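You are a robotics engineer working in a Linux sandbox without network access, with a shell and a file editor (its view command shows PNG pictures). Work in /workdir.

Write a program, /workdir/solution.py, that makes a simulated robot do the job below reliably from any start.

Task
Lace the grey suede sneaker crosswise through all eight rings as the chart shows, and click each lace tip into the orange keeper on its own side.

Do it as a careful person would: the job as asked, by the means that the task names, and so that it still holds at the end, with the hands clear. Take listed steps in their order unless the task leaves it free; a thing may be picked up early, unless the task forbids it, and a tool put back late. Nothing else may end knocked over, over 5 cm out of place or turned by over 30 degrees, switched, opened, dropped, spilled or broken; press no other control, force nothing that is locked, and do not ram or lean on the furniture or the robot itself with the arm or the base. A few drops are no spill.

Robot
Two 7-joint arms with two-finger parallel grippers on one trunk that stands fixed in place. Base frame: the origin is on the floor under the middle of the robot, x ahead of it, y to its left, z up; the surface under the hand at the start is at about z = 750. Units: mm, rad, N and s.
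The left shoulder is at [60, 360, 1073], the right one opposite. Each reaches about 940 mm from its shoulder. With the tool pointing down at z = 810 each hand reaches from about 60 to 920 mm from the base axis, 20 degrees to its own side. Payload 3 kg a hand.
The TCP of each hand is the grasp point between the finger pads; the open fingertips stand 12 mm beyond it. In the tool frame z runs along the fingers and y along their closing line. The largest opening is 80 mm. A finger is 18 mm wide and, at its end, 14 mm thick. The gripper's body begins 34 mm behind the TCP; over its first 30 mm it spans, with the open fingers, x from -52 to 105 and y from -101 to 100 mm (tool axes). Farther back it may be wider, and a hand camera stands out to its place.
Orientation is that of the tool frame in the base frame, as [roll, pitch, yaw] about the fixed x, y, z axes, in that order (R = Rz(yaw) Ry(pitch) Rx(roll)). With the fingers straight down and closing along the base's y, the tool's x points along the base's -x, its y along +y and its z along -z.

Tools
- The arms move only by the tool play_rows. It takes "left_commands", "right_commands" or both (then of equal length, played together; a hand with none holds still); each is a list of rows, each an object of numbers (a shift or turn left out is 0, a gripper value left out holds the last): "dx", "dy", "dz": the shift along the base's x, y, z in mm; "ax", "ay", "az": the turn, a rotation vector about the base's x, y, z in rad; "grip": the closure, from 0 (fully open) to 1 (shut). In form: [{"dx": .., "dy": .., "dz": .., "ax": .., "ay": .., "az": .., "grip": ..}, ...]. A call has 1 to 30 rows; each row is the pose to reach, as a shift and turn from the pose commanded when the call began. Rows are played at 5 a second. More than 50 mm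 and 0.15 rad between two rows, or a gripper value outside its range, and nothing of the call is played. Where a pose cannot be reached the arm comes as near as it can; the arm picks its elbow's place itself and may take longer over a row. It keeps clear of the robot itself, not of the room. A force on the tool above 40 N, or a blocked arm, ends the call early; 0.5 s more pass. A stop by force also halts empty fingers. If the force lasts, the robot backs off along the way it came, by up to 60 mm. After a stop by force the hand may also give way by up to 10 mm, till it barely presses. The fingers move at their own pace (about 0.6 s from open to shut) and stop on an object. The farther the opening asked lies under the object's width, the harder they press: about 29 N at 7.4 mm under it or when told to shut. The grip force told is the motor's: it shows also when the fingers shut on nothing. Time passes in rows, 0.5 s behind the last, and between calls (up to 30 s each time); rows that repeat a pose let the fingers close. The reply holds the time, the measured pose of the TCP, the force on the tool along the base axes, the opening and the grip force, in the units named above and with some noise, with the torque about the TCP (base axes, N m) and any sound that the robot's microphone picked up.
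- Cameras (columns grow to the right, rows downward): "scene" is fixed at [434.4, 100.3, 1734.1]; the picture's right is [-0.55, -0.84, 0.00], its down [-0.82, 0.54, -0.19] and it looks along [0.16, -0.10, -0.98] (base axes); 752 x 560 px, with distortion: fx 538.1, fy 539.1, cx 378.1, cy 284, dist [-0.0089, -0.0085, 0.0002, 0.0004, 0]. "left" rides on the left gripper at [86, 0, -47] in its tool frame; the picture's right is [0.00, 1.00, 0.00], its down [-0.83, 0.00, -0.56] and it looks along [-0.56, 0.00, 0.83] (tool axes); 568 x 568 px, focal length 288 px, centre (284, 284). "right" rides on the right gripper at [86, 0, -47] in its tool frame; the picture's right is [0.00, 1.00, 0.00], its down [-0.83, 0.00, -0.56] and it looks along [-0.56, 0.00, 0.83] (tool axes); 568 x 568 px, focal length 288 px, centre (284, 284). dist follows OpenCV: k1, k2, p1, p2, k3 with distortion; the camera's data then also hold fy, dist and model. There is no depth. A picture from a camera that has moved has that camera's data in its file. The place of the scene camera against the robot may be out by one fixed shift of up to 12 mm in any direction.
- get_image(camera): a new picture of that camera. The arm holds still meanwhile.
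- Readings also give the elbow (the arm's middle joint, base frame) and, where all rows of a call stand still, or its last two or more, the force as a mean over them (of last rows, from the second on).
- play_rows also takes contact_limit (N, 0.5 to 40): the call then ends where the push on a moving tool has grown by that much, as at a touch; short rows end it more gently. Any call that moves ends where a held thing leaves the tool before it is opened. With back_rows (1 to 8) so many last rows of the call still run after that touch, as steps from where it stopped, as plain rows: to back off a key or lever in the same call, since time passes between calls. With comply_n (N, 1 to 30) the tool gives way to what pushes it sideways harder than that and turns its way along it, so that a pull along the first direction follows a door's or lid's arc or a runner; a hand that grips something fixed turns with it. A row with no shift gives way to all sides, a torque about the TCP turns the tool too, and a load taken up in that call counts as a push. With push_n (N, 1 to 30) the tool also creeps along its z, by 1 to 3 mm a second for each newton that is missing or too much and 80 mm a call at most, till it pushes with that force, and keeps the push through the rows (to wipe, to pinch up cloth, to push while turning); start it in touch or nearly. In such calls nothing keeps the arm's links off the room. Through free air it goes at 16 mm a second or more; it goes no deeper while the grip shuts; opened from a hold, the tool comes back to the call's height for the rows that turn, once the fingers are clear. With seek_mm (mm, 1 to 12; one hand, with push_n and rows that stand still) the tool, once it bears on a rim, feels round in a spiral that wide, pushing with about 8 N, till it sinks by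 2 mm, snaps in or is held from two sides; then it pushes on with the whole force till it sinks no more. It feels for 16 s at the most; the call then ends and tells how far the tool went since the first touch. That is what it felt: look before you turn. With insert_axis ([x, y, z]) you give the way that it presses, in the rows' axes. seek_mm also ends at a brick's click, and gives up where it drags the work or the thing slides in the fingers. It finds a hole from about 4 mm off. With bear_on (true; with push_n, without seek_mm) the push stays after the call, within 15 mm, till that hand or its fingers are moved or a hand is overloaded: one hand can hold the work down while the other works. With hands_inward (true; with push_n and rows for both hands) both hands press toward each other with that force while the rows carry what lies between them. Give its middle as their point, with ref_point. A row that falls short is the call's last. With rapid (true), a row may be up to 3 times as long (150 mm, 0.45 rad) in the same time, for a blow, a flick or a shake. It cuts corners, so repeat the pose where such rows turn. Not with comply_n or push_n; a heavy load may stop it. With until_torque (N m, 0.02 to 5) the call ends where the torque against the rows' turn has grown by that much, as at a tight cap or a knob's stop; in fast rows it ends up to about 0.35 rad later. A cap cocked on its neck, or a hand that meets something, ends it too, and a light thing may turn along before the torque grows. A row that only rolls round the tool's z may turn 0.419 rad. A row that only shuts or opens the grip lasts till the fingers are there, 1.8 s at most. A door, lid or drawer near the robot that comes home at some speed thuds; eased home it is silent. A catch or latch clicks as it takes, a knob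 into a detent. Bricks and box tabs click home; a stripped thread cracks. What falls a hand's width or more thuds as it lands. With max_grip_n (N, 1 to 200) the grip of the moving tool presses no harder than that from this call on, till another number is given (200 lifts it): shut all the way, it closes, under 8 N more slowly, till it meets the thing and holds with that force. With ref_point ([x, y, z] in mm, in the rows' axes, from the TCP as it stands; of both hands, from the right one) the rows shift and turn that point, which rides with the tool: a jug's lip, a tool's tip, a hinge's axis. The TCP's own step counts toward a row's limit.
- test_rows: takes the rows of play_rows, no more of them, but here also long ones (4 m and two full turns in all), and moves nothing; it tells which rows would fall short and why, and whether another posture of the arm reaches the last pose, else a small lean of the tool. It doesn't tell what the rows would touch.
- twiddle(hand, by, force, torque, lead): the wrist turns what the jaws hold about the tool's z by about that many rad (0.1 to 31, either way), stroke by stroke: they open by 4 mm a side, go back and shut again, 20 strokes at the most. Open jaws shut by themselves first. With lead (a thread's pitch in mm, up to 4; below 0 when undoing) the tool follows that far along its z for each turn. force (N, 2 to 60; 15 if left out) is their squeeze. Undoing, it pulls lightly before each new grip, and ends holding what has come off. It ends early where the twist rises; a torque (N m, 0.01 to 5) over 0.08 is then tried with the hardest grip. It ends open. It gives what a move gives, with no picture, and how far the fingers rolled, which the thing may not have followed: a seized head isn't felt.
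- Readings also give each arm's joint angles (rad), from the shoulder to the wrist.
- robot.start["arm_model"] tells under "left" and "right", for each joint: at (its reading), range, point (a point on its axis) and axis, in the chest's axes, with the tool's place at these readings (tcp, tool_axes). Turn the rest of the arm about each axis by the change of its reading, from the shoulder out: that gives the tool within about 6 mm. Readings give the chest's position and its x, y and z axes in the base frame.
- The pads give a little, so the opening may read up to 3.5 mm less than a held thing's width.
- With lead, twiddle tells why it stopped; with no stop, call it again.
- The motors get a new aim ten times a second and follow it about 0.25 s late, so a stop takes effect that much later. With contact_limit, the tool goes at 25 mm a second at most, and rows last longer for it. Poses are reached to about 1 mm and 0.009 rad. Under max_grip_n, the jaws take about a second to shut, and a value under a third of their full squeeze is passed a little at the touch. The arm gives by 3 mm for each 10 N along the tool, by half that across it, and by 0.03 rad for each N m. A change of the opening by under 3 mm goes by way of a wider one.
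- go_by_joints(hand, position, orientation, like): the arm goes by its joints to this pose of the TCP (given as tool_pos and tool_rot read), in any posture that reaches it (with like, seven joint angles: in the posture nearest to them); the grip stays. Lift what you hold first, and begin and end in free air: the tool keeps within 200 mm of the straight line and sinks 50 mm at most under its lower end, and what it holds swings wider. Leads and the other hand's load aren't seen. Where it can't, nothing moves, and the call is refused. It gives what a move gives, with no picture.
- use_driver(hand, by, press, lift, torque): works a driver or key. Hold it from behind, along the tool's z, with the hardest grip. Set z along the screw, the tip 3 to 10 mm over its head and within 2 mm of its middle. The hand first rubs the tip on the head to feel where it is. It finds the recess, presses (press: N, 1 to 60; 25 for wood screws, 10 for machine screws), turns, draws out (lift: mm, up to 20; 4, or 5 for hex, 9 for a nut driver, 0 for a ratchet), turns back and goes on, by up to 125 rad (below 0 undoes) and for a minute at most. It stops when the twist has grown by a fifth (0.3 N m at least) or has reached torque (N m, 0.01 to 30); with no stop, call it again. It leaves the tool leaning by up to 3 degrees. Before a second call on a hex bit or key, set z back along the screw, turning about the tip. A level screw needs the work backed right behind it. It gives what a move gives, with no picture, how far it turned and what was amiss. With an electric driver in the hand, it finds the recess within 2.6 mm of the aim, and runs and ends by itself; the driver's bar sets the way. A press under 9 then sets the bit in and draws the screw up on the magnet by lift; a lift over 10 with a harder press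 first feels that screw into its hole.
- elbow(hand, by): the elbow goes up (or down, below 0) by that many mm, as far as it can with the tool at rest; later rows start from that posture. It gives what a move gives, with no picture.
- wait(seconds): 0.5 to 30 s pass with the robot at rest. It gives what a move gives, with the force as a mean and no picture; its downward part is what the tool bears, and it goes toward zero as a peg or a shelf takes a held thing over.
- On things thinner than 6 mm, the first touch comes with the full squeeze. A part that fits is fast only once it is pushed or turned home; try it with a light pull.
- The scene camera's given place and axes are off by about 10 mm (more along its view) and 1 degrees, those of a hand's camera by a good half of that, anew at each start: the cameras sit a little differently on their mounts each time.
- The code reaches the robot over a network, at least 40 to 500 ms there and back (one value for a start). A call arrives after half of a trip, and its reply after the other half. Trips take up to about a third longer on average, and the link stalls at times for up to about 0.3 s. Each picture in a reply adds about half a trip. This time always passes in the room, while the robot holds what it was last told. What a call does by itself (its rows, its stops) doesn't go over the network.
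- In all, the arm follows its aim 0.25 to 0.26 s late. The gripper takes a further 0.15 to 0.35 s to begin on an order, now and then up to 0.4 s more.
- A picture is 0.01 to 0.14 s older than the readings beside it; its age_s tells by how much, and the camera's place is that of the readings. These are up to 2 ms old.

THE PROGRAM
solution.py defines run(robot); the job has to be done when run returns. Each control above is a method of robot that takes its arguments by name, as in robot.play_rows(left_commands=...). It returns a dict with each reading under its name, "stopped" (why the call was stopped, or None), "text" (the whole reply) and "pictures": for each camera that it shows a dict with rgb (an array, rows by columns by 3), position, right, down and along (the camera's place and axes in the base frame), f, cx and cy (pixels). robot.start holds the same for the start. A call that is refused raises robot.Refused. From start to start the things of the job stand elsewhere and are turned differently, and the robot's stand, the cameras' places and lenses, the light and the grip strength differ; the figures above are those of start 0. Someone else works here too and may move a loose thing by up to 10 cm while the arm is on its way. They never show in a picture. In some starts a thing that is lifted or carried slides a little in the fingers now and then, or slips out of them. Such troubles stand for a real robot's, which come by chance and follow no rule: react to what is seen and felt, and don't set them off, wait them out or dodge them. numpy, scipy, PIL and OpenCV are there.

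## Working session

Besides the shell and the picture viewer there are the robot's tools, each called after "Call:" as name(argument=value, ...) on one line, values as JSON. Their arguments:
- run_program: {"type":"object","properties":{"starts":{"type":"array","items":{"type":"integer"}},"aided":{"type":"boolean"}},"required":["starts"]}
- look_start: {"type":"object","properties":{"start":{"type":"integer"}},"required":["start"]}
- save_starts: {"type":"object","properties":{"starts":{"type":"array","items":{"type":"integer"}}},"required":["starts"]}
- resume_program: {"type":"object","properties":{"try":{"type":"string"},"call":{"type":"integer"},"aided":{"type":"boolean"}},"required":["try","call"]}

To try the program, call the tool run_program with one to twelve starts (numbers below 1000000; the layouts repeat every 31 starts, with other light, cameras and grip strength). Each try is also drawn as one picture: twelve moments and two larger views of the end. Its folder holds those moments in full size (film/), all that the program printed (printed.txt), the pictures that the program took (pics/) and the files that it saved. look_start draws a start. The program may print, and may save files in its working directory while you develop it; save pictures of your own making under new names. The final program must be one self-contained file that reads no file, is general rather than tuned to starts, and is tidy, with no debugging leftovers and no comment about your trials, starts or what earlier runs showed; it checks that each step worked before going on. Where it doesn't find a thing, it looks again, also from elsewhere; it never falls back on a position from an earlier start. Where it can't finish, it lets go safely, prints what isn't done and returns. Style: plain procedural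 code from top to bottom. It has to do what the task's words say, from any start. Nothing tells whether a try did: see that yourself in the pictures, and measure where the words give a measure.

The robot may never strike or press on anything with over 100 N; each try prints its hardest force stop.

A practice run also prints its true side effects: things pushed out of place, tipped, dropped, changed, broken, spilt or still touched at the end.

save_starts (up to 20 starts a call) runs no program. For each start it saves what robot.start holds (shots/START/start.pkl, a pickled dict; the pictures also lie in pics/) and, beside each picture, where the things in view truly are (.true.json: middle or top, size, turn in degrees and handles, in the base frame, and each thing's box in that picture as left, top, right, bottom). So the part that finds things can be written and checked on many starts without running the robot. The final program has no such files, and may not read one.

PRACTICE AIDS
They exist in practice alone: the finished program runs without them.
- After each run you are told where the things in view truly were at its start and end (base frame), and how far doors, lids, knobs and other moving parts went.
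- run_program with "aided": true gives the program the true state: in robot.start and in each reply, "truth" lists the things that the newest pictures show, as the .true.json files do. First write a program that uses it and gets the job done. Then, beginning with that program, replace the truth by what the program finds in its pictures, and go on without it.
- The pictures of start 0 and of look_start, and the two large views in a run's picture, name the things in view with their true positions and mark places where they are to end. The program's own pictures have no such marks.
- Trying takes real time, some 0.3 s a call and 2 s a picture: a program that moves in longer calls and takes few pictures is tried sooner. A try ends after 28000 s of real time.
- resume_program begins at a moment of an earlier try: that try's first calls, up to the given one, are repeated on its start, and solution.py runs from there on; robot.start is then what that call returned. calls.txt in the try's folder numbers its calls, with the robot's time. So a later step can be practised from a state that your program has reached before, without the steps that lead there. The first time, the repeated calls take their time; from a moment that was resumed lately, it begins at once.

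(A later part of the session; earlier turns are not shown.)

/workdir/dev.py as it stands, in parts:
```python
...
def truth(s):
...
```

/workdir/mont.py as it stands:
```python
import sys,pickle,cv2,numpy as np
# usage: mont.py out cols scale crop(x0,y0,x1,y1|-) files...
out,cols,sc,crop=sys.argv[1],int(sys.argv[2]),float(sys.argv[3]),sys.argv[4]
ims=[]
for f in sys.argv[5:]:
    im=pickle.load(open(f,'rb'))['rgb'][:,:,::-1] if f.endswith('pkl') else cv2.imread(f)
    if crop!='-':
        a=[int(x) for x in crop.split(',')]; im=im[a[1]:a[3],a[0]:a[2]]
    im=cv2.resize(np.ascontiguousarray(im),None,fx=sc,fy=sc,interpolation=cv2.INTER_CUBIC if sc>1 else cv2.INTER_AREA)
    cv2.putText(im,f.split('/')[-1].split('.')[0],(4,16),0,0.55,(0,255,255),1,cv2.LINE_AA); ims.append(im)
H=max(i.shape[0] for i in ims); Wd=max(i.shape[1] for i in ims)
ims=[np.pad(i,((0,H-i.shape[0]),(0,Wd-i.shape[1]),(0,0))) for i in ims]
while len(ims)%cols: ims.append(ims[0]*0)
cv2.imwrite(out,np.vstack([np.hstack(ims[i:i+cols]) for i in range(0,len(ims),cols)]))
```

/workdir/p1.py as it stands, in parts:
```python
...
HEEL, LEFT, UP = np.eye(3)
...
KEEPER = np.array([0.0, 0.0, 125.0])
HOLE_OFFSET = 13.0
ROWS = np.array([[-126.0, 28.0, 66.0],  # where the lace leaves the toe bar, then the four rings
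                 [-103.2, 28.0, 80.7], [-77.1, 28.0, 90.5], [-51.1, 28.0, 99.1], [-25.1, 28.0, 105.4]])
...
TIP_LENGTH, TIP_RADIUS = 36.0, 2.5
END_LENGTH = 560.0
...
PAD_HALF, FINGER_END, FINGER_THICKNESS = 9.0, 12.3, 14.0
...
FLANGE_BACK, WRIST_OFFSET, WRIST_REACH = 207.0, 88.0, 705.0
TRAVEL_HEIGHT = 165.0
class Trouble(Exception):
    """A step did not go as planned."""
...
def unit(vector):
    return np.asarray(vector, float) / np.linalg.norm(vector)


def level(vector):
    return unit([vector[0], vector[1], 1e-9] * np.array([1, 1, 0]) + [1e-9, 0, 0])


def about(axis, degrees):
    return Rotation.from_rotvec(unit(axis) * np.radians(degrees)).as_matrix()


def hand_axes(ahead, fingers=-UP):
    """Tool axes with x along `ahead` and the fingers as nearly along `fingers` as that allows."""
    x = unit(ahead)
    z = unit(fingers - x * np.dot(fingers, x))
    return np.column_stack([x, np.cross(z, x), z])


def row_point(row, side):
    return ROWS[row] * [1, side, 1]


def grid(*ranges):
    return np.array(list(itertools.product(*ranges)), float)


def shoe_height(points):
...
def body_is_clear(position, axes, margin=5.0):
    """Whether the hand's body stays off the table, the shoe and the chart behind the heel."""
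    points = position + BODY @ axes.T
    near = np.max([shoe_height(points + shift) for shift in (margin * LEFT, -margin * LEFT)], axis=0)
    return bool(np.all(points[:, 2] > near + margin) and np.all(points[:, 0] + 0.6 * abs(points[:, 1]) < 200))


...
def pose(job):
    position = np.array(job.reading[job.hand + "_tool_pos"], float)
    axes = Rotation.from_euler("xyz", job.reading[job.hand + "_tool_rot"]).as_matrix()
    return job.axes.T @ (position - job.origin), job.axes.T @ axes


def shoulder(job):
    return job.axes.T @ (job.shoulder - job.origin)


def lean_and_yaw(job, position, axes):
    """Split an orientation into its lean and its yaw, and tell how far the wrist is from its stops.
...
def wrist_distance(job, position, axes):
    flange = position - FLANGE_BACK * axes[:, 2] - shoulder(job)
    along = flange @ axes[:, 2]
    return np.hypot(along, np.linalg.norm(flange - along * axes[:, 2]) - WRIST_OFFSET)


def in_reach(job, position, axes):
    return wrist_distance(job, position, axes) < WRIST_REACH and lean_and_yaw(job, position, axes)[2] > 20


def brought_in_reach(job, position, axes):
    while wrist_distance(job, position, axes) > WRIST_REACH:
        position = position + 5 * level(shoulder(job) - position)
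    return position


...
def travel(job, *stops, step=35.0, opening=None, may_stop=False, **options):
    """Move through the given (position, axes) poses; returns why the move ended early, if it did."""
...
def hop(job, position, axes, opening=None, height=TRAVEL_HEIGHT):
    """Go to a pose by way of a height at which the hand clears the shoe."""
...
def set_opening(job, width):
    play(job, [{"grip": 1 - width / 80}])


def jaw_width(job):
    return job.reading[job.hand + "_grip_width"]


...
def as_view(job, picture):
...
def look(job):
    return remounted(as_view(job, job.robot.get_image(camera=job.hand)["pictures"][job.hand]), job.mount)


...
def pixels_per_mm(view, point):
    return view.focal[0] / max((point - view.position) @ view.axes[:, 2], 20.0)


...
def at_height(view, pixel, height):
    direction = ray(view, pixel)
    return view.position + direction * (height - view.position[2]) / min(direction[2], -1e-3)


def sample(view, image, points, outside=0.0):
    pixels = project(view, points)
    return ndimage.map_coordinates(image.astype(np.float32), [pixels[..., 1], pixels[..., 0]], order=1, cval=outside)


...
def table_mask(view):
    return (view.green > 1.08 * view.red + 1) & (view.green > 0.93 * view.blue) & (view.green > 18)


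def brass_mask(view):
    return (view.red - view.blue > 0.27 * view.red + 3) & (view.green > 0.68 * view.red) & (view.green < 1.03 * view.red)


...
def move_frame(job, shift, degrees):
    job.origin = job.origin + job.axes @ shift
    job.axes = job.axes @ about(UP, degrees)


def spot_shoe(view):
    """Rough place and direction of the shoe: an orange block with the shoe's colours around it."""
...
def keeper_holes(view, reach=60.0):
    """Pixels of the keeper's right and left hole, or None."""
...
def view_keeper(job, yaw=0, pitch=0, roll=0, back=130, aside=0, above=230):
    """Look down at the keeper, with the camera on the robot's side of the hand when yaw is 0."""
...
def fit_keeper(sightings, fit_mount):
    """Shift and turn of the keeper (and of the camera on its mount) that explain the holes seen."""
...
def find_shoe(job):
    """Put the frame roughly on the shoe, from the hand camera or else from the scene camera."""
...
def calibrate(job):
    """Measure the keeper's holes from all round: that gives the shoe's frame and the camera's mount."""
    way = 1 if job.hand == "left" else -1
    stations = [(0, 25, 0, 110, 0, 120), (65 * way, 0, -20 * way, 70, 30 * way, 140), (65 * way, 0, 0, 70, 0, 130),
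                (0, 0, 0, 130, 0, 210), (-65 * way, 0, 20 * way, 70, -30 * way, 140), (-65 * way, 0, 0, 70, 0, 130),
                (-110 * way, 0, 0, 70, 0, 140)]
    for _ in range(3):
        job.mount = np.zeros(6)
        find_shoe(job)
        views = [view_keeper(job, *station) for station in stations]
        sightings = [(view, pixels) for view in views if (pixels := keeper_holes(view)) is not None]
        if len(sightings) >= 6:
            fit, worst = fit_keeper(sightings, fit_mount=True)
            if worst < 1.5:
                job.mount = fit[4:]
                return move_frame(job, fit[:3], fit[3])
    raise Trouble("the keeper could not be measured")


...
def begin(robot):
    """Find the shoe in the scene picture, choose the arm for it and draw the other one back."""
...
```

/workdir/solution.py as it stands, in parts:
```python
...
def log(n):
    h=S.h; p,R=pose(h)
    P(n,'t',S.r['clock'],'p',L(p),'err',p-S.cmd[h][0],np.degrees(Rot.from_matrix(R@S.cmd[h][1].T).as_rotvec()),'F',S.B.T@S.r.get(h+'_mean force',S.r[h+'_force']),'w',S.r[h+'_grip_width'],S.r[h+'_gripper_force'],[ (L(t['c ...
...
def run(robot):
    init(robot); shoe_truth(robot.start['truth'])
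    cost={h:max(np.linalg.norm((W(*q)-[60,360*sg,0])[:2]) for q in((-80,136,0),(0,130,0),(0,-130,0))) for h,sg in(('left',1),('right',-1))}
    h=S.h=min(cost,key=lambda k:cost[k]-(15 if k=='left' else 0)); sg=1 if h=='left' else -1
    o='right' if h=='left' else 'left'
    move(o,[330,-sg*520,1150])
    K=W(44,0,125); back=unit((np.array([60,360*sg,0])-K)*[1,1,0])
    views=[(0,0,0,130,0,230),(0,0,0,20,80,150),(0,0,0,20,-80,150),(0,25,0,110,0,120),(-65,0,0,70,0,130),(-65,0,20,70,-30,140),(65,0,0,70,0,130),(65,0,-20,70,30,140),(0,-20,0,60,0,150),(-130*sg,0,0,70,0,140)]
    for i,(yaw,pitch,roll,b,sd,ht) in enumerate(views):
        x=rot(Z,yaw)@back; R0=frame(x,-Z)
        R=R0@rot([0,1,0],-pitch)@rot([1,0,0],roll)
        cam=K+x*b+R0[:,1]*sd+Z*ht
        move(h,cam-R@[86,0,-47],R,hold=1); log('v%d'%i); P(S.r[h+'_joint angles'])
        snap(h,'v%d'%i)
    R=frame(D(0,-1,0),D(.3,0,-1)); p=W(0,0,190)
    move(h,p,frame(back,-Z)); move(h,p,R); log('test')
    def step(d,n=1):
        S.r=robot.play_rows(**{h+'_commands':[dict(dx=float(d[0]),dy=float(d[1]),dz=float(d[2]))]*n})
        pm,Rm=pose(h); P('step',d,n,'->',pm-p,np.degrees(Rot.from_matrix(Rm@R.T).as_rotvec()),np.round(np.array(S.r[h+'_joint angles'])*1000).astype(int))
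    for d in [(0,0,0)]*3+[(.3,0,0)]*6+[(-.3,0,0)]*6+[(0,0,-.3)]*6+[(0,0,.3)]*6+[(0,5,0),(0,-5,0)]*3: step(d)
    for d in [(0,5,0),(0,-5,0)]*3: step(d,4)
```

```bash
cd /workdir && cat > p2.py <<'EOF'

def check_shoe(job, view):
    """Follow the shoe if this view shows that it has moved."""
    pixels = keeper_holes(view, reach=130)
    if pixels is not None:
        right, left = (at_height(view, pixel, KEEPER[2]) for pixel in pixels)
        if np.linalg.norm((right + left) / 2 - KEEPER) < 1.5 and abs(left[0] - right[0]) < 0.7:
            return True
    return False


def measure_shoe(job):
    find_shoe(job)
    views = [view_keeper(job, yaw, 0, 0, 70, 0, 130) for yaw in (-45, 0, 45)]
    sightings = [(view, pixels) for view in views if (pixels := keeper_holes(view)) is not None]
    if len(sightings) < 2:
        raise Trouble("the keeper could not be measured")
    fit, _ = fit_keeper(sightings, fit_mount=False)
    move_frame(job, fit[:3], fit[3])


# ---------------------------------------------------------------- finding a tip

def make_tip(nose, axis):
    axis = unit(axis)
    return SimpleNamespace(nose=nose, axis=axis, middle=nose - TIP_LENGTH / 2 * axis, rear=nose - TIP_LENGTH * axis)


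def brass_marks(view, near):
    """The two end pixels of each slim brass mark that has a tip's size at about that point's distance."""
    scale = pixels_per_mm(view, near)
    mask = brass_mask(view)
    disc = cv2.getStructuringElement(cv2.MORPH_ELLIPSE, (int(5 * scale) | 1,) * 2)
    count, labels, stats, _ = cv2.connectedComponentsWithStats(cv2.morphologyEx(mask.astype(np.uint8), cv2.MORPH_CLOSE, disc))
    marks = []
    for i in np.flatnonzero((stats[:, 4] > 45 * scale ** 2) & (stats[:, 4] < 520 * scale ** 2)):
        pixels = np.argwhere(labels == i)[:, ::-1]
        middle = pixels.mean(0)
        spreads, directions = np.linalg.eigh(np.cov(pixels.T))
        along = (pixels - middle) @ directions[:, 1]
        if 2.6 < np.sqrt(12 * spreads[0]) / scale < 9.5 and 12 < np.ptp(along) / scale < 60:
            marks.append(middle + np.outer([along.min(), along.max()], directions[:, 1]))
    return marks


def crossing(views, pixels):
    """The point nearest to the rays through one pixel of each view, and by how much they miss it."""
    across = [np.eye(3) - np.outer(d, d) for d in map(ray, views, pixels)]
    point = np.linalg.solve(sum(across), sum(a @ view.position for a, view in zip(across, views)))
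    return point, sum(np.linalg.norm(a @ (point - view.position)) for a, view in zip(across, views))


def whiteness_beyond(views, end, outward):
    sideways = unit(np.cross(outward, end - views[0].position))
    points = end + np.array([[a * outward + b * sideways for b in (-2, 0, 2)] for a in (3, 5, 7)])
    return np.mean([np.log(sample(view, np.minimum(view.red, view.blue), points).max(1) + 5) for view in views])


def tips_in(views, near, heading):
    """The tips that both views show; the lace tells a tip's rear from its nose."""
    tips = []
    for first, second in itertools.product(*(brass_marks(view, near) for view in views)):
        for other in (second, second[::-1]):
            (nose, nose_miss), (rear, rear_miss) = (crossing(views, pair) for pair in zip(first, other))
            length = np.linalg.norm(nose - rear)
            if max(nose_miss, rear_miss) > 3.5 or not 19 < length < 42 or not -5 < min(nose[2], rear[2]) < 160:
                continue
            axis = (nose - rear) / length
            if whiteness_beyond(views, nose, axis) - whiteness_beyond(views, rear, -axis) > 0.35 * axis @ heading:
                nose, rear, axis = rear, nose, -axis
            sight = unit(nose - (views[0].position + views[1].position) / 2)
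            outline = unit(axis - sight * (axis @ sight))
            axis = unit(nose - rear - TIP_RADIUS * (1 + abs(axis @ sight)) * outline)
            tip = make_tip(nose + TIP_RADIUS * (axis - outline), axis)
            tip.views, tip.length = views, length
            tips.append(tip)
    return tips


def tips_near(job, place, heading, ahead=None):
    """Take two pictures side by side over a place and return the tips there, the nearest first."""
    ahead = level(heading if ahead is None else ahead)
    centre = np.r_[place[:2], max(100.0, place[2] + 48)]
    for turn in (0, 30, -30, 180):
        axes = hand_axes(about(UP, turn) @ ahead)
        if lean_and_yaw(job, centre, axes)[2] > 20:
            break
    views = []
    for aside in (-30, 30):
        position = brought_in_reach(job, centre + axes @ [-25, aside, 0], axes)
        position[2] = max(position[2], shoe_height(position + grid(range(-28, 29, 2), range(-28, 29, 2), (0,))).max() + 24)
        if views or np.linalg.norm((position - pose(job)[0])[:2]) < 70 and pose(job)[1][:, 0] @ axes[:, 0] > 0.8:
            now, now_axes = pose(job)
            travel(job, (np.r_[now[:2], max(now[2], position[2])], now_axes), (position, axes))
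        else:
            hop(job, position, axes, opening=30)
        views.append(look(job))
    return sorted(tips_in(views, place, heading), key=lambda tip: np.linalg.norm(tip.middle - place))


def search_tips(job):
    """Survey the shoe and the table round it; yields the place and direction of each brass mark."""
    axes = hand_axes(level(shoulder(job)))
    for along, across in ((-90, 0), (-90, -170), (-90, 170), (-250, 0), (20, -110), (20, 110)):
        hop(job, brought_in_reach(job, np.array([along, across, 290.0]), axes), axes, opening=80)
        view = look(job)
        found = []
        for mark in brass_marks(view, view.position * [1, 1, 0] + [0, 0, 30] - 100 * axes[:, 0]):
            heights = np.arange(130.0, 0.0, -2.0)
            line = np.array([at_height(view, mark.mean(0), height) for height in heights])
            height = heights[np.argmax(heights <= shoe_height(line) + 3)]
            first, second = (at_height(view, pixel, height) for pixel in mark)
            if np.linalg.norm(first + second) / 2 < END_LENGTH and np.linalg.norm(first - second) < 60:
                found.append(((first + second) / 2, unit(second - first)))
        yield found


def find_tip(job, end):
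    """Look for this end's tip where it was left, and everywhere else if it is not there."""
    other = job.ends[-end.home].tip.middle

    def is_ours(tip):
        return np.linalg.norm(tip.middle - other) > min(25, np.linalg.norm(tip.middle - end.tip.middle))

    tips = [tip for tip in tips_near(job, end.tip.middle, end.tip.axis) if is_ours(tip)]
    if tips and np.linalg.norm(tips[0].middle - end.tip.middle) < 60:
        end.tip = tips[0]
        return end.tip
    for found in search_tips(job):
        for place, direction in sorted(found, key=lambda mark: np.linalg.norm(mark[0] - end.tip.middle))[:4]:
            if np.linalg.norm((place - other)[:2]) > 25:
                outward = direction * np.sign(direction[1] * place[1] + 1e-9)
                tips = [tip for tip in tips_near(job, place, np.zeros(3), outward) if is_ours(tip)]
                if tips:
                    end.tip = tips[0]
                    return end.tip
    raise Trouble("a lace tip is not to be seen")


def lies_on_table(tip):
    return max(tip.nose[2], tip.rear[2]) < 5.5 and tip.length > 31


def lies_in_ring(tip, row, side):
    ring = row_point(row, side)
    if side * tip.axis[1] < 0.4:
        return False
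    out = (tip.nose[1] - ring[1]) / tip.axis[1]
    return 8 < out < TIP_LENGTH + 4 and np.linalg.norm(tip.nose - out * tip.axis - ring) < 6.5


# ---------------------------------------------------------------- taking and laying down a tip

def finger_points(opening):
    across = np.r_[opening / 2:opening / 2 + FINGER_THICKNESS + 1:2]
    return grid(range(-9, 10, 3), np.r_[-across, across], (FINGER_END,))


def blocked_share(tip, position, axes, opening):
    """How much of the table under and between the fingers is covered by anything but this tip."""
    points = position + grid(range(-10, 11, 2), np.arange(-15 - opening / 2, 15.1 + opening / 2), (FINGER_END,)) @ axes.T
    points[:, 2] = 2
    beside = abs((points - tip.rear) @ np.cross(UP, level(tip.axis)))
    points = points[beside > 5.5 + 0.3 * np.maximum((tip.rear - points) @ tip.axis, 0)]
    return 1 - np.mean(np.max([sample(view, table_mask(view), points) for view in tip.views], axis=0))


def rear_grasp_pose(tip, upright, yaw=0):
    """For threading, the nose points toward the camera; to be stood upright, away from it."""
    heading = about(UP, yaw) @ level(tip.axis)
    if upright:
        axes = hand_axes(-heading) @ about([0, 1, 0], -KEEPER_LEAN)
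        touch, corner = tip.rear - 1.0 * tip.axis, [PAD_HALF, 0, FINGER_END]
    else:
        axes = hand_axes(heading)
        touch, corner = tip.rear + 0.5 * tip.axis, [0, 0, FINGER_END]
    return np.r_[touch[:2], -0.6] - axes @ corner, axes


def plan_rear_grasp(job, tip, upright):
    if not lies_on_table(tip):
        return None
    for yaw in (0, 10, -10, 20, -20) if not upright else (0, 8, -8):
        position, axes = rear_grasp_pose(tip, upright, yaw)
        opening = 13 + abs(yaw) / 3
        if in_reach(job, position, axes) and body_is_clear(position, axes) and blocked_share(tip, position, axes, opening) < 0.02:
            return position, axes, opening
    return None


def plan_any_grasp(job, tip):
    """The grasp with most room for the fingers, wherever and however the tip lies."""
    best, least = None, np.inf
    for from_nose, yaw, roll in itertools.product((5, 12, 18, 25, 32), range(-180, 180, 15), (0, -15, 15)):
        slope = np.clip(np.degrees(np.arcsin(tip.axis[2])) * np.cos(np.radians(yaw)), -20, 20)
        axes = hand_axes(about(UP, yaw) @ level(tip.axis)) @ about([0, 1, 0], slope) @ about([1, 0, 0], roll)
        askew = abs(axes[:, 1] @ tip.axis)
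        if askew > 0.55:
            continue
        opening = 12 + 20 * askew
        position = tip.nose - from_nose * tip.axis - 6.5 * axes[:, 2]
        fingers = position + finger_points(opening) @ axes.T
        sunk = max(np.max(shoe_height(fingers) - fingers[:, 2]), 0)
        cost = sunk + 6 * askew + abs(roll) / 15 + from_nose / 30 + abs(yaw) / 120
        if cost < least and in_reach(job, position, axes) and body_is_clear(position + sunk * UP, axes, margin=3):
            cost += 60 * blocked_share(tip, position, axes, opening) * (tip.middle[2] < 8)
            if cost < least:
                position[2] += max(-1.0 - fingers[:, 2].min(), 0)
                best, least = (position, axes, opening), cost
    if best is None:
        raise Trouble("a lace tip lies where the hand cannot take it")
    return best


def grip_tip(job, tip, position, axes, opening, feel=False):
    """Come down on a tip, close the fingers and note how it sits in them."""
    above = position - 14 * axes[:, 2]
    now, now_axes = pose(job)
    hop(job, above, axes, opening=opening,
        height=max(above[2] + 15, now[2]) if np.linalg.norm((now - position)[:2]) < 75 and now_axes[:, 0] @ axes[:, 0] > 0.7 else TRAVEL_HEIGHT)
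    settle(job, above, axes, tolerance=1.0)
    if feel:
        travel(job, (position, axes), step=1.5, contact_limit=3, may_stop=True)
    else:
        travel(job, (position, axes), step=4)
    set_opening(job, 0)
    position, axes = pose(job)
    if not 2.6 < jaw_width(job) < 6:
        raise Trouble("the fingers missed the tip")
    nose, axis = axes.T @ (tip.nose - position), axes.T @ tip.axis
    from_nose = np.clip((nose - [0, 0, 9]) @ axis, 0, TIP_LENGTH)
    in_jaws = unit(axis * [1, 0, 1])
    job.held = make_tip((nose - from_nose * axis) * [1, 0, 1] + from_nose * in_jaws, in_jaws)


def holding(job, nose, axes):
    """The pose that puts the held tip's nose at a point."""
    return nose - axes @ job.held.nose, axes


def release(job, end, opening):
    position, axes = pose(job)
    end.tip = make_tip(position + axes @ job.held.nose, axes @ job.held.axis)
    job.held = None
    set_opening(job, opening)


def free_spot(job, start, side, upright, parking=False):
    """Look over the table on one side of the shoe and choose where a tip can be laid and taken again."""
    axes = hand_axes(about(UP, -20 * side * (job.hand == "right")) @ (side * LEFT))
    hop(job, brought_in_reach(job, np.array([-75.0, side * 135, 225.0]), axes), axes)
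    view = look(job)
    along, across = np.arange(-250, 131, 2), side * np.arange(40, 291, 2)
    free = sample(view, table_mask(view), grid(along, across, (2,))).reshape(len(along), len(across)) > 0.5
    room = 2 * ndimage.distance_transform_edt(np.pad(free, 1))[1:-1, 1:-1]

    def room_at(point):
        return room[int((point[0] + 250) / 2), int((abs(point[1]) - 40) / 2)]

    choices = []
    for u, v, turn in grid(range(-160, 41, 10), range(115, 216, 10), range(-45, 46, 15)):
        heading = about(UP, turn) @ (side * LEFT)
        tip = make_tip(np.array([u, side * v, TIP_RADIUS]) + TIP_LENGTH * heading, heading)
        bend = np.degrees(np.arccos(np.clip(level(tip.rear - start) @ heading, -1, 1)))
        wanted = np.array([10.0, side * 190]) if parking else np.array([start[0] - 35, side * 125])
        cost = (max(34 - room_at(tip.rear), 0) ** 2 / 10 + max(22 - room_at(tip.nose), 0) ** 2 / 10
                + np.linalg.norm(tip.rear[:2] - wanted) / 25 + (bend / 20) ** 2 + abs(turn) / 30)
        choices.append((cost, tip))
    for _, tip in sorted(choices, key=lambda choice: choice[0]):
        axes = hand_axes(tip.axis)
        poses = [(tip.nose + 10 * UP, axes), (tip.rear + 10 * UP, axes), rear_grasp_pose(tip, upright)]
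        if all(in_reach(job, p + 4 * level(p - shoulder(job)), a) and body_is_clear(p, a, margin=12) for p, a in poses):
            return tip
    raise Trouble("there is no free place on the table")


def lay_down(job, end, spot, height):
    """Carry the held tip out to a spot on the table and let go of it there."""
    axes = hand_axes(spot.axis * np.sign(job.held.axis[0] + 0.05))
    position, _ = holding(job, spot.nose, axes)
    position[2] = max(FINGER_END, job.held.nose[2] + TIP_RADIUS, job.held.rear[2] + TIP_RADIUS) + 0.8
    over = brought_in_reach(job, np.r_[position[:2] - 20 * spot.axis[:2], height], axes)
    travel(job, (over, axes), (position + 12 * UP - 4 * spot.axis, axes), step=15)
    travel(job, (position, axes), step=4)
    release(job, end, 14)
    travel(job, (position + 30 * UP, axes), step=15)


def shift_tip(job, end, upright):
    """Take a tip from wherever it lies to a free spot on its side of the shoe."""
    spot = free_spot(job, row_point(end.rings, end.side), end.side, upright)
    position, axes, opening = plan_any_grasp(job, end.tip)
    grip_tip(job, end.tip, position, axes, opening, feel=True)
    travel(job, (brought_in_reach(job, np.r_[position[:2], TRAVEL_HEIGHT], axes), axes), step=10, contact_limit=5)
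    lay_down(job, end, spot, TRAVEL_HEIGHT)


# ---------------------------------------------------------------- lacing

def draw_out(job, end):
    """Take the nose that sticks out of a ring, draw the tip through and lay it on the table."""
    tip, side = end.tip, -end.side
    ring = row_point(end.rings + 1, side)
    spot = free_spot(job, ring, side, upright=False)
    axes = hand_axes(level(tip.axis) + np.clip(tip.axis[2], -0.3, 0.1) * UP, 0.25 * HEEL - UP)
    out = (tip.nose[1] - ring[1]) / tip.axis[1]
    from_nose = min(5.0, out - PAD_HALF - 4 - 24 * abs(axes[1, 1]))
    grip_tip(job, tip, tip.nose - from_nose * tip.axis - 7 * axes[:, 2], axes, 13, feel=True)
    position, axes = pose(job)
    clear = position + 35 * level(tip.axis + side * LEFT) + 5 * UP
    travel(job, (clear, axes), step=4, contact_limit=6)
    lay_down(job, end, spot, clear[2] - 10)


def free_length(end):
    return END_LENGTH - 68.0 * end.rings


def draw_slack(job, end, slack=20.0):
    """Lift the held tip until the lace has run through its last ring."""
    ring = row_point(end.rings, end.side)
    position, axes = pose(job)
    foot = np.array([np.clip(position[0], -130, -60), end.side * 125.0, 0.0])
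    top = foot + UP * (ring[2] + np.sqrt((free_length(end) - slack) ** 2 - np.sum((foot - ring)[:2] ** 2)))
    for lean in range(0, 75, 5):
        top_axes = about(np.cross(level(foot - shoulder(job)), UP), lean) @ axes
        top_position = top - top_axes @ job.held.rear
        if wrist_distance(job, top_position, top_axes) < WRIST_REACH - 15:
            break
    return travel(job, (np.r_[position[:2], 140.0], axes), (top_position, top_axes), step=5, contact_limit=4, may_stop=True)


def check_hold(job, view):
    """See where the nose of the held tip truly is; its camera-side half is in plain view."""
    position, axes = pose(job)
    nose, axis = position + axes @ job.held.nose, axes @ job.held.axis
    sight = unit(nose - view.position)
    outline = unit(axis - sight * (axis @ sight))
    steps, across = np.arange(-10, 8, 0.2), np.arange(-5, 5.1, 0.25)
    apex = nose + TIP_RADIUS * (outline - axis)
    points = apex + steps[:, None, None] * outline + across[None, :, None] * axes[:, 1]
    brass = sample(view, brass_mask(view), points) > 0.5
    wide = brass.sum(1) * 0.25 > 1.5
    if wide.mean() < 0.2 or wide[-1]:
        raise Trouble("the tip has slid in the fingers")
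    last = np.flatnonzero(wide)[-1]
    beside = np.mean(np.broadcast_to(across, brass.shape)[:last][-25:][brass[:last][-25:]])
    lift = steps[last] / (outline @ axes[:, 2])
    pivot = job.held.rear + 5 * job.held.axis
    nose = job.held.nose + [0, beside, lift]
    job.held = make_tip(nose, nose - pivot)
    return lift, beside


def put_through(job, end):
    """Bring the held tip across the shoe and push it through the next ring from the inside."""
    row, side = end.rings + 1, -end.side
    ring = row_point(row, side)
    gap = (ROWS[row - 1, 0] + ring[0]) / 2
    fingers = (0.45 if row == 4 else 0.3) * HEEL - UP
    straight = hand_axes(side * LEFT + 0.05 * HEEL, fingers)
    aimed = hand_axes(side * LEFT + 0.18 * HEEL, fingers)
    outside = brought_in_reach(job, np.array([gap - 25, -side * 175, 190.0]), hand_axes(straight[:, 0]))
    travel(job, (outside, hand_axes(straight[:, 0])), step=20)
    if not check_shoe(job, look(job)):
        print("shoe moved?")
    over = np.array([gap + 1, side * (ring[1] * side - 7), ring[2] + 18])
    travel(job, holding(job, over - 100 * straight[:, 0] + 8 * UP, straight), holding(job, over, straight), step=12)
    print("hold", check_hold(job, look(job)))
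    axis = aimed @ job.held.axis
    centre = ring - (1.0 if row == 4 else 0.0) * HEEL
    before = holding(job, centre - 6 * axis, aimed)
    travel(job, holding(job, over - 17 * UP, straight), before, step=4, contact_limit=8)
    settle(job, *before, point=job.held.nose)
    out = job.held.nose[0] - PAD_HALF - 4.5
    travel(job, holding(job, centre + out * axis, aimed), step=3, contact_limit=4)
    release(job, end, 9)
    position, axes = pose(job)
    travel(job, (position - 28 * axes[:, 2], axes), step=7)


def lace_step(job, end):
    """Look at the tip and do the next thing that its place calls for."""
    tip = find_tip(job, end)
    if end.entered and -end.side * tip.rear[1] > ROWS[0, 1] + 4:
        end.rings, end.side = end.rings + 1, -end.side
    end.entered = end.rings < 4 and lies_in_ring(tip, end.rings + 1, -end.side)
    if end.entered:
        return draw_out(job, end)
    grasp = plan_rear_grasp(job, tip, upright=False)
    if grasp is None:
        return shift_tip(job, end, upright=False)
    if end.rings == 4:
        spot = free_spot(job, row_point(4, end.side), end.side, upright=True, parking=True)
    grip_tip(job, tip, *grasp)
    if end.rings:
        print("draw", end.rings, draw_slack(job, end))
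    else:
        position, axes = pose(job)
        travel(job, (np.r_[position[:2], 140.0], axes), step=20)
    if end.rings < 4:
        return put_through(job, end)
    lay_down(job, end, spot, 120)
    end.laced = True


def make_ends(job):
    job.ends = {side: SimpleNamespace(home=side, side=side, rings=0, entered=False, laced=False, clicked=False,
                                      tip=make_tip(np.array([-158.0, side * 135, TIP_RADIUS]), -HEEL)) for side in (1, -1)}

KEEPER_LEAN = 15
EOF
cat > spy.py <<'EOF'


# ======================= development logging =======================
import inspect, pickle, traceback, time
np.set_printoptions(precision=1, suppress=True, linewidth=220)
LOG = open('log.txt', 'w')
DEV = SimpleNamespace(n=0, job=None)
_print = print
def print(*a):
    _print(*a, file=LOG, flush=True)
def state():
    j = DEV.job
    def tp(t): return None if t is None else (t.nose.tolist(), t.axis.tolist())
    return dict(hand=j.hand, shoulder=j.shoulder.tolist(), origin=j.origin.tolist(), axes=j.axes.tolist(), mount=j.mount.tolist(), held=tp(j.held),
                ends={s: {k: (tp(v) if k == 'tip' else (v.item() if isinstance(v, np.generic) else v)) for k, v in vars(e).items()} for s, e in getattr(j, 'ends', {}).items()})
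def restore(robot, st):
    def tp(t): return None if t is None else make_tip(np.array(t[0]), np.array(t[1]))
    job = SimpleNamespace(robot=robot, reading=robot.wait(seconds=0.5), hand=st['hand'], held=tp(st['held']), **{k: np.array(st[k]) for k in ('shoulder', 'origin', 'axes', 'mount')})
    job.ends = {s: SimpleNamespace(**{k: (tp(v) if k == 'tip' else v) for k, v in e.items()}) for s, e in st['ends'].items()}
    return job
STATES = open('states.txt', 'w')
class Spy:
    def __init__(s, robot): s.r = robot; s.start = robot.start; s.Refused = robot.Refused
    def __getattr__(s, name):
        def call(**kw):
            names = []
            f = inspect.currentframe().f_back
            while f and f.f_code.co_name != 'run':
                if 'job' in f.f_locals: DEV.job = f.f_locals['job']
                if f.f_code.co_name not in ('play', 'travel', 'look', '<listcomp>', 'main', 'hop'): names.append(f.f_code.co_name)
                f = f.f_back
            if DEV.job: _print(DEV.n, repr(state()), file=STATES, flush=True)
            r = getattr(s.r, name)(**kw); DEV.n += 1; j = DEV.job
            tag = '<'.join(names[:3])
            if name == 'get_image':
                tr = [((j.axes.T @ (np.array(t['centre']) - j.origin)).round().tolist(), t.get('tilt')) for t in r.get('truth') or [] if 'tip' in t['name']] if j else ''
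                print(DEV.n, 'PIC', tag, tr)
            elif j and j.hand + '_tool_pos' in r:
                h = j.hand; p, R = pose(SimpleNamespace(**{**vars(j), 'reading': r}))
                extra = [l for l in r['text'].split('\n') if l and not l.startswith(('left', 'right', 'chest', 'clock'))]
                print(DEV.n, 't%.0f' % r['clock'], tag, 'p', p, 'az %.0f' % np.degrees(np.arctan2(R[1, 0], R[0, 0])), 'F', j.axes.T @ r[h + '_force'], 'w', r[h + '_grip_width'], 'q7 %.2f' % r[h + '_joint angles'][6], r['stopped'] or '', extra or '')
            return r
        return call
_settle = settle
def settle(job, position, axes, point=np.zeros(3), tolerance=0.7):
    _settle(job, position, axes, point, tolerance); p, R = pose(job)
    print('   settled', p + R @ point - position - axes @ point, np.degrees(Rotation.from_matrix(R @ axes.T).as_rotvec()))
_find_tip = find_tip
def find_tip(job, end):
    t = _find_tip(job, end); print('   TIP', end.home, 'rings', end.rings, 'nose', t.nose, 'mid', t.middle, 'axis', (t.axis * 100).round(), 'len %.1f' % t.length); return t
_grip_tip = grip_tip
def grip_tip(job, *a, **k):
    _grip_tip(job, *a, **k); print('   HELD', job.held.nose, (job.held.axis * 100).round())
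def run(robot):
    try: main(Spy(robot))
    except Exception:
        _print(traceback.format_exc()[-600:]); print(traceback.format_exc())
    _print('calls', DEV.n, 'cpu %.0f' % time.process_time())
EOF
cat > x1.py <<'EOF'
def main(robot):
    job = begin(robot); calibrate(job); make_ends(job)
    print('mount', job.mount[:3], np.degrees(job.mount[3:]), job.origin)
    end = job.ends[-1]
    tip = find_tip(job, end)
    grip_tip(job, tip, *plan_rear_grasp(job, tip, False))
    position, axes = pose(job)
    travel(job, (np.r_[position[:2], 140.0], axes), step=20)
    print('hold', check_hold(job, look(job)))
    print(draw_slack(job, end, slack=30))
    A = row_point(0, -1)
    for k in range(30):
        p, R = pose(job); rear = p + R @ job.held.rear
        print('   dist %.1f' % np.linalg.norm(rear - A), job.reading.get(job.hand + '_mean force'))
        if travel(job, (p + 6 * unit(rear - A), R), step=1.5, contact_limit=4, may_stop=True): break
    p, R = pose(job); rear = p + R @ job.held.rear
    print('   dist %.1f' % np.linalg.norm(rear - A))
    look(job)
    spot = make_tip(np.array([-100., -226, 2.5]), -LEFT)
    lay_down(job, end, spot, 150)
    tip = find_tip(job, end)
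    grip_tip(job, tip, *rear_grasp_pose(tip, True), 13)
    p, R = pose(job)
    travel(job, (p + 170 * UP, R), step=20); look(job)
    d = about(UP, 65 if job.hand == 'left' else -65) @ level(-shoulder(job))
    axes = hand_axes(UP, d) @ about([0, 1, 0], -KEEPER_LEAN)
    print('tip axis', axes @ job.held.axis)
    hole = KEEPER - HOLE_OFFSET * LEFT
    travel(job, holding(job, hole + 50 * UP, axes), step=20); look(job)
    travel(job, holding(job, hole + 5 * UP, axes), step=8)
    settle(job, *holding(job, hole + 5 * UP, axes), point=job.held.nose, tolerance=0.5); look(job)
    for depth in range(-3, 22, 2):
        stop = travel(job, holding(job, hole - depth * UP, axes), step=1, contact_limit=12, may_stop=True)
        p, R = pose(job); print('   nose', p + R @ job.held.nose - hole, job.axes.T @ job.reading.get(job.hand + '_mean force', np.zeros(3)))
        if stop: break
    look(job)
    release(job, end, 14)
    p, R = pose(job)
    travel(job, (p - 40 * R[:, 2], R), step=8); look(job)
    travel(job, (p - 60 * R[:, 2] + 40 * UP, R), step=8); look(job)
EOF
cat p1.py p2.py x1.py spy.py > solution.py; python - <<'EOF'
import sys,pickle,numpy as np,os
sys.path.insert(0,'/workdir'); import dev
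src=open('/workdir/p1.py').read()+open('/workdir/p2.py').read(); exec(src)
import time
for s in range(31):
    st=pickle.load(open(f'/workdir/shots/{s}/start.pkl','rb')); o,B,a=dev.truth(s)
    job=SimpleNamespace(origin=750*UP,axes=np.eye(3)); t=time.time()
    f=spot_shoe(as_view(job,st['pictures']['scene']))
    print(s,None if f is None else ((f[0]+750*UP-o-B@[42.5,0,0]).round()[:2],round(f[1]-np.degrees(a))),'%.2f'%(time.time()-t),end='; ')
EOF
```

```text
0 (array([ 5., 12.]), -1) 0.03; 1 (array([5., 1.]), 0) 0.02; 2 (array([ 3., -5.]), 0) 0.02; 3 (array([ 3., 12.]), 1) 0.02; 4 (array([-6.,  5.]), 0) 0.02; 5 (array([ -7., -12.]), -1) 0.02; 6 (array([-1.,  5.]), 0) 0.02; 7 (array([ 9., 28.]), -3) 0.02; 8 (array([-32.,  20.]), 0) 0.02; 9 (array([17., 18.]), -3) 0.02; 10 (array([ -5., -13.]), 1) 0.02; 11 (array([-16.,  11.]), 1) 0.02; 12 (array([  3., -17.]), 3) 0.02; 13 (array([  1., -13.]), 0) 0.02; 14 (array([11., -6.]), 0) 0.02; 15 (array([ -4., -16.]), -1) 0.02; 16 (array([12., -5.]), 0) 0.02; 17 (array([-24.,  -1.]), 3) 0.02; 18 (array([-1., -4.]), -1) 0.02; 19 (array([ 0., -7.]), 1) 0.02; 20 (array([ 2., -5.]), 0) 0.02; 21 (array([-9.,  9.]), 0) 0.02; 22 (array([-10., -16.]), -1) 0.02; 23 (array([  9., -20.]), -1) 0.02; 24 (array([-8., -5.]), 1) 0.02; 25 (array([ 10., -20.]), 1) 0.02; 26 (array([11.,  3.]), 2) 0.02; 27 (array([-9., -7.]), 2) 0.02; 28 (array([ -4., -13.]), 0) 0.02; 29 (array([11.,  7.]), 1) 0.02; 30 (array([-18., -12.]), -3) 0.02; 
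```

Call:
run_program(starts=[0,7,21,25], aided=true)

```text
start 0: the program ran to its end; ended at 29 s after 21 calls; force stops 0; side effects: none; picture: runs/009_start0/film.png
truly, at the start (base frame, mm): white shoelace middle [752.0, 16.0, 757.0]; brass lace tip middle [714.0, 116.0, 753.0], turned -153.0 degrees; white shoelace middle [534.0, -96.0, 757.0]; brass lace tip middle [474.0, -7.0, 753.0], turned -153.0 degrees; grey suede sneaker middle [639.0, -31.0, 812.0], turned -153.0 degrees; lacing chart middle [812.0, -266.0, 892.0], turned -125.0 degrees
truly, at the end (base frame, mm): white shoelace middle [752.0, 16.0, 757.0]; brass lace tip middle [714.0, 116.0, 753.0], turned -153.0 degrees; white shoelace middle [534.0, -96.0, 757.0]; brass lace tip middle [474.0, -7.0, 753.0], turned -153.0 degrees; grey suede sneaker middle [639.0, -31.0, 812.0], turned -153.0 degrees; lacing chart middle [812.0, -266.0, 892.0], turned -125.0 degrees
truly, parts that move: brown card box lid flap turns from 90 (shut) to 0 (open) degrees: 0 at the start, 0 to 0 on the way, 0 at the end
Traceback (most recent call last):
  File "solution.py", line 917, in run
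    try: main(Spy(robot))
         ~~~~^^^^^^^^^^^^
  File "solution.py", line 828, in main
    grip_tip(job, tip, *plan_rear_grasp(job, tip, False))
    ~~~~~~~~^^^^^^^^^^^^^^^^^^^^^^^^^^^^^^^^^^^^^^^^^^^^^
TypeError: Value after * must be an iterable, not NoneType

calls 21 cpu 1

start 7: the program ran to its end; ended at 31 s after 22 calls; force stops 0; side effects: none; picture: runs/009_start7/film.png
truly, at the start (base frame, mm): white shoelace middle [712.0, -110.0, 757.0]; brass lace tip middle [637.0, -34.0, 753.0], turned -129.0 degrees; white shoelace middle [559.0, -302.0, 757.0]; brass lace tip middle [468.0, -245.0, 753.0], turned -129.0 degrees; grey suede sneaker middle [628.0, -200.0, 812.0], turned -129.0 degrees
truly, at the end (base frame, mm): white shoelace middle [712.0, -110.0, 757.0]; brass lace tip middle [637.0, -34.0, 753.0], turned -129.0 degrees; white shoelace middle [559.0, -302.0, 757.0]; brass lace tip middle [468.0, -245.0, 753.0], turned -129.0 degrees; grey suede sneaker middle [628.0, -200.0, 812.0], turned -129.0 degrees; lacing chart middle [875.0, -382.0, 892.0], turned -147.0 degrees
Traceback (most recent call last):
  File "solution.py", line 917, in run
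    try: main(Spy(robot))
         ~~~~^^^^^^^^^^^^
  File "solution.py", line 828, in main
    grip_tip(job, tip, *plan_rear_grasp(job, tip, False))
    ~~~~~~~~^^^^^^^^^^^^^^^^^^^^^^^^^^^^^^^^^^^^^^^^^^^^^
TypeError: Value after * must be an iterable, not NoneType

calls 22 cpu 1

start 21: the program ran to its end; ended at 81 s after 49 calls; force stops 0; side effects: none; picture: runs/009_start21/film.png
truly, at the start (base frame, mm): white shoelace middle [787.0, 132.0, 757.0]; brass lace tip middle [691.0, 179.0, 753.0], turned -110.0 degrees; white shoelace middle [705.0, -99.0, 757.0]; brass lace tip middle [600.0, -75.0, 753.0], turned -110.0 degrees; grey suede sneaker middle [737.0, 20.0, 812.0], turned -110.0 degrees; lacing chart middle [926.0, -256.0, 892.0], turned -142.0 degrees
truly, at the end (base frame, mm): white shoelace middle [787.0, 132.0, 757.0]; brass lace tip middle [691.0, 179.0, 753.0], turned -110.0 degrees; white shoelace middle [705.0, -99.0, 757.0]; brass lace tip middle [600.0, -75.0, 753.0], turned -110.0 degrees; grey suede sneaker middle [737.0, 20.0, 812.0], turned -110.0 degrees; lacing chart middle [926.0, -256.0, 892.0], turned -142.0 degrees; brown card box lid flap middle [990.0, 290.0, 751.0], turned to 0.0 degrees (shut 90.0, open 0.0)
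truly, parts that move: brown card box lid flap turns from 90 (shut) to 0 (open) degrees: 0 at the start, 0 to 0 on the way, 0 at the end
Traceback (most recent call last):
  File "solution.py", line 917, in run
    try: main(Spy(robot))
         ~~~~^^^^^^^^^^^^
  File "solution.py", line 824, in main
    job = begin(robot); calibrate(job); make_ends(job)
                        ~~~~~~~~~^^^^^
  File "solution.py", line 378, in calibrate
    raise Trouble("the keeper could not be measured")
<run_path>.Trouble: the keeper could not be measured

calls 49 cpu 2

start 25: the program ran to its end; ended at 41 s after 22 calls; force stops 0; side effects: none; picture: runs/009_start25/film.png
truly, at the start (base frame, mm): white shoelace middle [807.0, -174.0, 757.0]; brass lace tip middle [777.0, -71.0, 753.0], turned -157.0 degrees; white shoelace middle [581.0, -270.0, 757.0]; brass lace tip middle [528.0, -177.0, 753.0], turned -157.0 degrees; grey suede sneaker middle [690.0, -213.0, 812.0], turned -157.0 degrees
truly, at the end (base frame, mm): white shoelace middle [807.0, -174.0, 757.0]; brass lace tip middle [777.0, -71.0, 753.0], turned -157.0 degrees; white shoelace middle [581.0, -270.0, 757.0]; brass lace tip middle [528.0, -177.0, 753.0], turned -157.0 degrees; grey suede sneaker middle [690.0, -213.0, 812.0], turned -157.0 degrees; lacing chart middle [914.0, -426.0, 892.0], turned -126.0 degrees
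Traceback (most recent call last):
  File "solution.py", line 917, in run
    try: main(Spy(robot))
         ~~~~^^^^^^^^^^^^
  File "solution.py", line 828, in main
    grip_tip(job, tip, *plan_rear_grasp(job, tip, False))
    ~~~~~~~~^^^^^^^^^^^^^^^^^^^^^^^^^^^^^^^^^^^^^^^^^^^^^
TypeError: Value after * must be an iterable, not NoneType

calls 22 cpu 1
```

```bash
cd /workdir && wc -l p1.py p2.py; for s in 0 25; do head -26 runs/009_start$s/log.txt | cut -c1-170; done; head -20 runs/009_start21/log.txt | cut -c1-170; python mont.py tmp/a.png 4 0.7 - $(ls runs/009_start21/pics/0*_left.png | sed -n 2,9p) $(ls runs/009_start0/pics/0*_left.png | tail -2) $(ls runs/009_start25/pics/0*_right.png | tail -2)
```

```text
  411 p1.py
  411 p2.py
  822 total
1 t3 park<begin p [-303.    33.5  366.6] az -116 F [0.4 0.9 0. ] w 80.2 q7 0.24  
2 t6 view_keeper<find_shoe<calibrate p [-56.2 -31.1 338.7] az -151 F [ 0.3  0.6 -0.5] w 80.2 q7 0.07  
3 PIC view_keeper<find_shoe<calibrate [([-133.0, 121.0, 3.0], 90), ([-128.0, -149.0, 3.0], 90)]
4 t7 view_keeper<calibrate p [-13.2  -6.3 240.7] az -153 F [-0.7 -0.5 -0.4] w 80.2 q7 0.13  
5 PIC view_keeper<calibrate [([-147.0, 139.0, 3.0], 90), ([-142.0, -131.0, 3.0], 90)]
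6 t11 view_keeper<calibrate p [-43.6  12.6 218. ] az -87 F [0.3 0.2 0.2] w 80.2 q7 1.16  
7 PIC view_keeper<calibrate [([-147.0, 139.0, 3.0], 90), ([-142.0, -131.0, 3.0], 90)]
8 t13 view_keeper<calibrate p [ -1.6  18.6 208.6] az -87 F [-0.4 -0.2 -0.5] w 80.2 q7 1.13  
9 PIC view_keeper<calibrate [([-147.0, 139.0, 3.0], 90), ([-142.0, -131.0, 3.0], 90)]
10 t16 view_keeper<calibrate p [-39.7 -21.  288.5] az -153 F [-0.1 -1.1  0.6] w 80.2 q7 0.07  
11 PIC view_keeper<calibrate [([-147.0, 139.0, 3.0], 90), ([-142.0, -131.0, 3.0], 90)]
12 t19 view_keeper<calibrate p [-14.7 -46.2 219. ] az 143 F [-0.9  0.3  0.2] w 80.2 q7 -1.01  
13 PIC view_keeper<calibrate [([-147.0, 139.0, 3.0], 90), ([-142.0, -131.0, 3.0], 90)]
14 t21 view_keeper<calibrate p [ 13.3  -9.8 209.7] az 143 F [ 0.5 -0.3  0.6] w 80.2 q7 -0.97  
15 PIC view_keeper<calibrate [([-147.0, 139.0, 3.0], 90), ([-142.0, -131.0, 3.0], 90)]
16 t23 view_keeper<calibrate p [  2.1 -16.3 217.1] az 98 F [0.7 0.5 0.8] w 80.2 q7 -1.70  
17 PIC view_keeper<calibrate [([-147.0, 139.0, 3.0], 90), ([-142.0, -131.0, 3.0], 90)]
mount [ 8.7 -2.7 -1.8] [ 0.1 -0.1 -0. ] [658.8 -69.8 749.9]
18 t27 tips_near<find_tip<find_tip p [-115.8 -165.1  100.5] az -180 F [-0.4  0.4 -0.5] w 29.7 q7 -0.14  
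19 PIC tips_near<find_tip<find_tip [([-141.0, 133.0, 3.0], 90), ([-140.0, -136.0, 3.0], 90)]
20 t28 tips_near<find_tip<find_tip p [-116.  -106.    99.9] az -180 F [ 0.   0.3 -0.9] w 29.7 q7 -0.24  
21 PIC tips_near<find_tip<find_tip [([-141.0, 133.0, 3.0], 90), ([-140.0, -136.0, 3.0], 90)]
   TIP -1 rings 0 nose [-156.5 -135.5    3.6] mid [-138.5 -135.5    3.1] axis [-100.   -0.    3.] len 37.1
Traceback (most recent call last):
  File "solution.py", line 917, in run
    try: main(Spy(robot))
1 t4 park<begin p [  -2.4 -286.2  349.1] az -114 F [-0.3 -0.3  0.1] w 79.9 q7 -0.07  
2 t7 view_keeper<find_shoe<calibrate p [-18.3 -62.7 337.7] az -106 F [ 0.4 -0.1  0.2] w 79.9 q7 0.01  
3 PIC view_keeper<find_shoe<calibrate [([-159.0, 137.0, 3.0], 90), ([-164.0, -134.0, 3.0], 90)]
4 t9 view_keeper<calibrate p [ -2.4 -11.8 239.5] az -100 F [-0.3  0.2  0. ] w 79.9 q7 0.04  
5 PIC view_keeper<calibrate [([-144.0, 133.0, 3.0], 90), ([-130.0, -138.0, 3.0], 90)]
6 t14 view_keeper<calibrate p [ 28.1 -40.7 220.4] az -165 F [ 0.   0.  -0.1] w 79.9 q7 1.15  
7 PIC view_keeper<calibrate [([-144.0, 133.0, 3.0], 90), ([-130.0, -138.0, 3.0], 90)]
8 t16 view_keeper<calibrate p [ 16.1   4.8 207.3] az -165 F [0.2 0.9 0.3] w 79.9 q7 1.10  
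9 PIC view_keeper<calibrate [([-144.0, 133.0, 3.0], 90), ([-130.0, -138.0, 3.0], 90)]
10 t21 view_keeper<calibrate p [ -8.8 -42.3 288.3] az -101 F [-0.6  0.4  0.3] w 79.9 q7 0.02  
11 PIC view_keeper<calibrate [([-144.0, 133.0, 3.0], 90), ([-130.0, -138.0, 3.0], 90)]
12 t25 view_keeper<calibrate p [-40.1 -28.3 220.5] az -35 F [-0.1 -0.1 -0.5] w 79.9 q7 -1.10  
13 PIC view_keeper<calibrate [([-144.0, 133.0, 3.0], 90), ([-130.0, -138.0, 3.0], 90)]
14 t27 view_keeper<calibrate p [-12.8   8.9 207.9] az -35 F [-0.4  0.  -0.5] w 79.9 q7 -1.05  
15 PIC view_keeper<calibrate [([-144.0, 133.0, 3.0], 90), ([-130.0, -138.0, 3.0], 90)]
16 t30 view_keeper<calibrate p [-15.7  -3.  218.4] az 10 F [ 0.1 -0.4 -0.8] w 79.9 q7 -1.79  
17 PIC view_keeper<calibrate [([-144.0, 133.0, 3.0], 90), ([-130.0, -138.0, 3.0], 90)]
mount [-3.8  3.5 -8.7] [ 0.5  0.1 -0.2] [ 706.5 -253.2  749.8]
18 t35 tips_near<find_tip<find_tip p [ -94.1 -129.8  177.8] az -139 F [0.4 0.2 0.2] w 29.6 q7 0.75  
19 t38 tips_near<find_tip<find_tip p [-115.2 -164.9   99.2] az -180 F [-0.1  0.1  0.3] w 29.6 q7 1.51  
20 PIC tips_near<find_tip<find_tip [([-140.0, 136.0, 3.0], 90), ([-140.0, -135.0, 3.0], 90)]
21 t40 tips_near<find_tip<find_tip p [-114.5 -104.8   99.7] az -180 F [0.1 0.2 0.2] w 29.6 q7 1.52  
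22 PIC tips_near<find_tip<find_tip [([-140.0, 136.0, 3.0], 90), ([-140.0, -135.0, 3.0], 90)]
   TIP -1 rings 0 nose [-156.7 -135.4    2.2] mid [-138.7 -135.2    1.5] axis [-100.   -1.    4.] len 37.2
Traceback (most recent call last):
  File "solution.py", line 917, in run
1 t4 park<begin p [-293.4  164.3  323. ] az -160 F [-0.7  0.2  0.6] w 80.1 q7 0.17  
2 t6 view_keeper<find_shoe<calibrate p [-62.8   8.1 338.2] az 174 F [ 0.3 -1.2 -0.3] w 80.1 q7 0.06  
3 PIC view_keeper<find_shoe<calibrate [([-128.0, 128.0, 3.0], 90), ([-127.0, -142.0, 3.0], 90)]
4 t9 view_keeper<calibrate p [-13.6   1.1 238.6] az 173 F [ 0.   0.5 -0.7] w 80.1 q7 0.10  
5 PIC view_keeper<calibrate [([-136.0, 137.0, 3.0], 90), ([-134.0, -132.0, 3.0], 90)]
6 t14 view_keeper<calibrate p [-80.4  39.5 220.4] az -121 F [ 0.8  0.6 -0.2] w 80.1 q7 1.13  
7 PIC view_keeper<calibrate [([-136.0, 137.0, 3.0], 90), ([-134.0, -132.0, 3.0], 90)]
8 t16 view_keeper<calibrate p [-11.1  15.  208.3] az -121 F [-0.6  0.4 -0.2] w 80.1 q7 1.12  
9 PIC view_keeper<calibrate [([-136.0, 137.0, 3.0], 90), ([-134.0, -132.0, 3.0], 90)]
10 t19 view_keeper<calibrate p [-43.3   6.1 287.6] az 173 F [-0.7  0.2 -0.5] w 80.1 q7 0.04  
11 PIC view_keeper<calibrate [([-136.0, 137.0, 3.0], 90), ([-134.0, -132.0, 3.0], 90)]
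12 t23 view_keeper<calibrate p [-89.6 -21.1 220.3] az 108 F [-0.1  0.3  0.3] w 80.1 q7 -1.04  
13 PIC view_keeper<calibrate [([-136.0, 137.0, 3.0], 90), ([-134.0, -132.0, 3.0], 90)]
14 t25 view_keeper<calibrate p [-12.4 -14.2 209.6] az 108 F [-0.2 -0.2 -0.2] w 80.1 q7 -1.02  
15 PIC view_keeper<calibrate [([-136.0, 137.0, 3.0], 90), ([-134.0, -132.0, 3.0], 90)]
16 t28 view_keeper<calibrate p [-14.4 -12.6 217.2] az 63 F [-0.4 -0.4  0.2] w 80.1 q7 -1.78  
17 PIC view_keeper<calibrate [([-136.0, 137.0, 3.0], 90), ([-134.0, -132.0, 3.0], 90)]
18 t33 view_keeper<find_shoe<calibrate p [-62.7   7.6 337.8] az 174 F [ 0.1 -0.3 -0.2] w 80.1 q7 0.05  
19 PIC view_keeper<find_shoe<calibrate [([-136.0, 137.0, 3.0], 90), ([-134.0, -132.0, 3.0], 90)]
20 t35 view_keeper<calibrate p [-11.6   1.3 237.6] az 173 F [-0.6 -0.1  0.3] w 80.1 q7 0.08  
```

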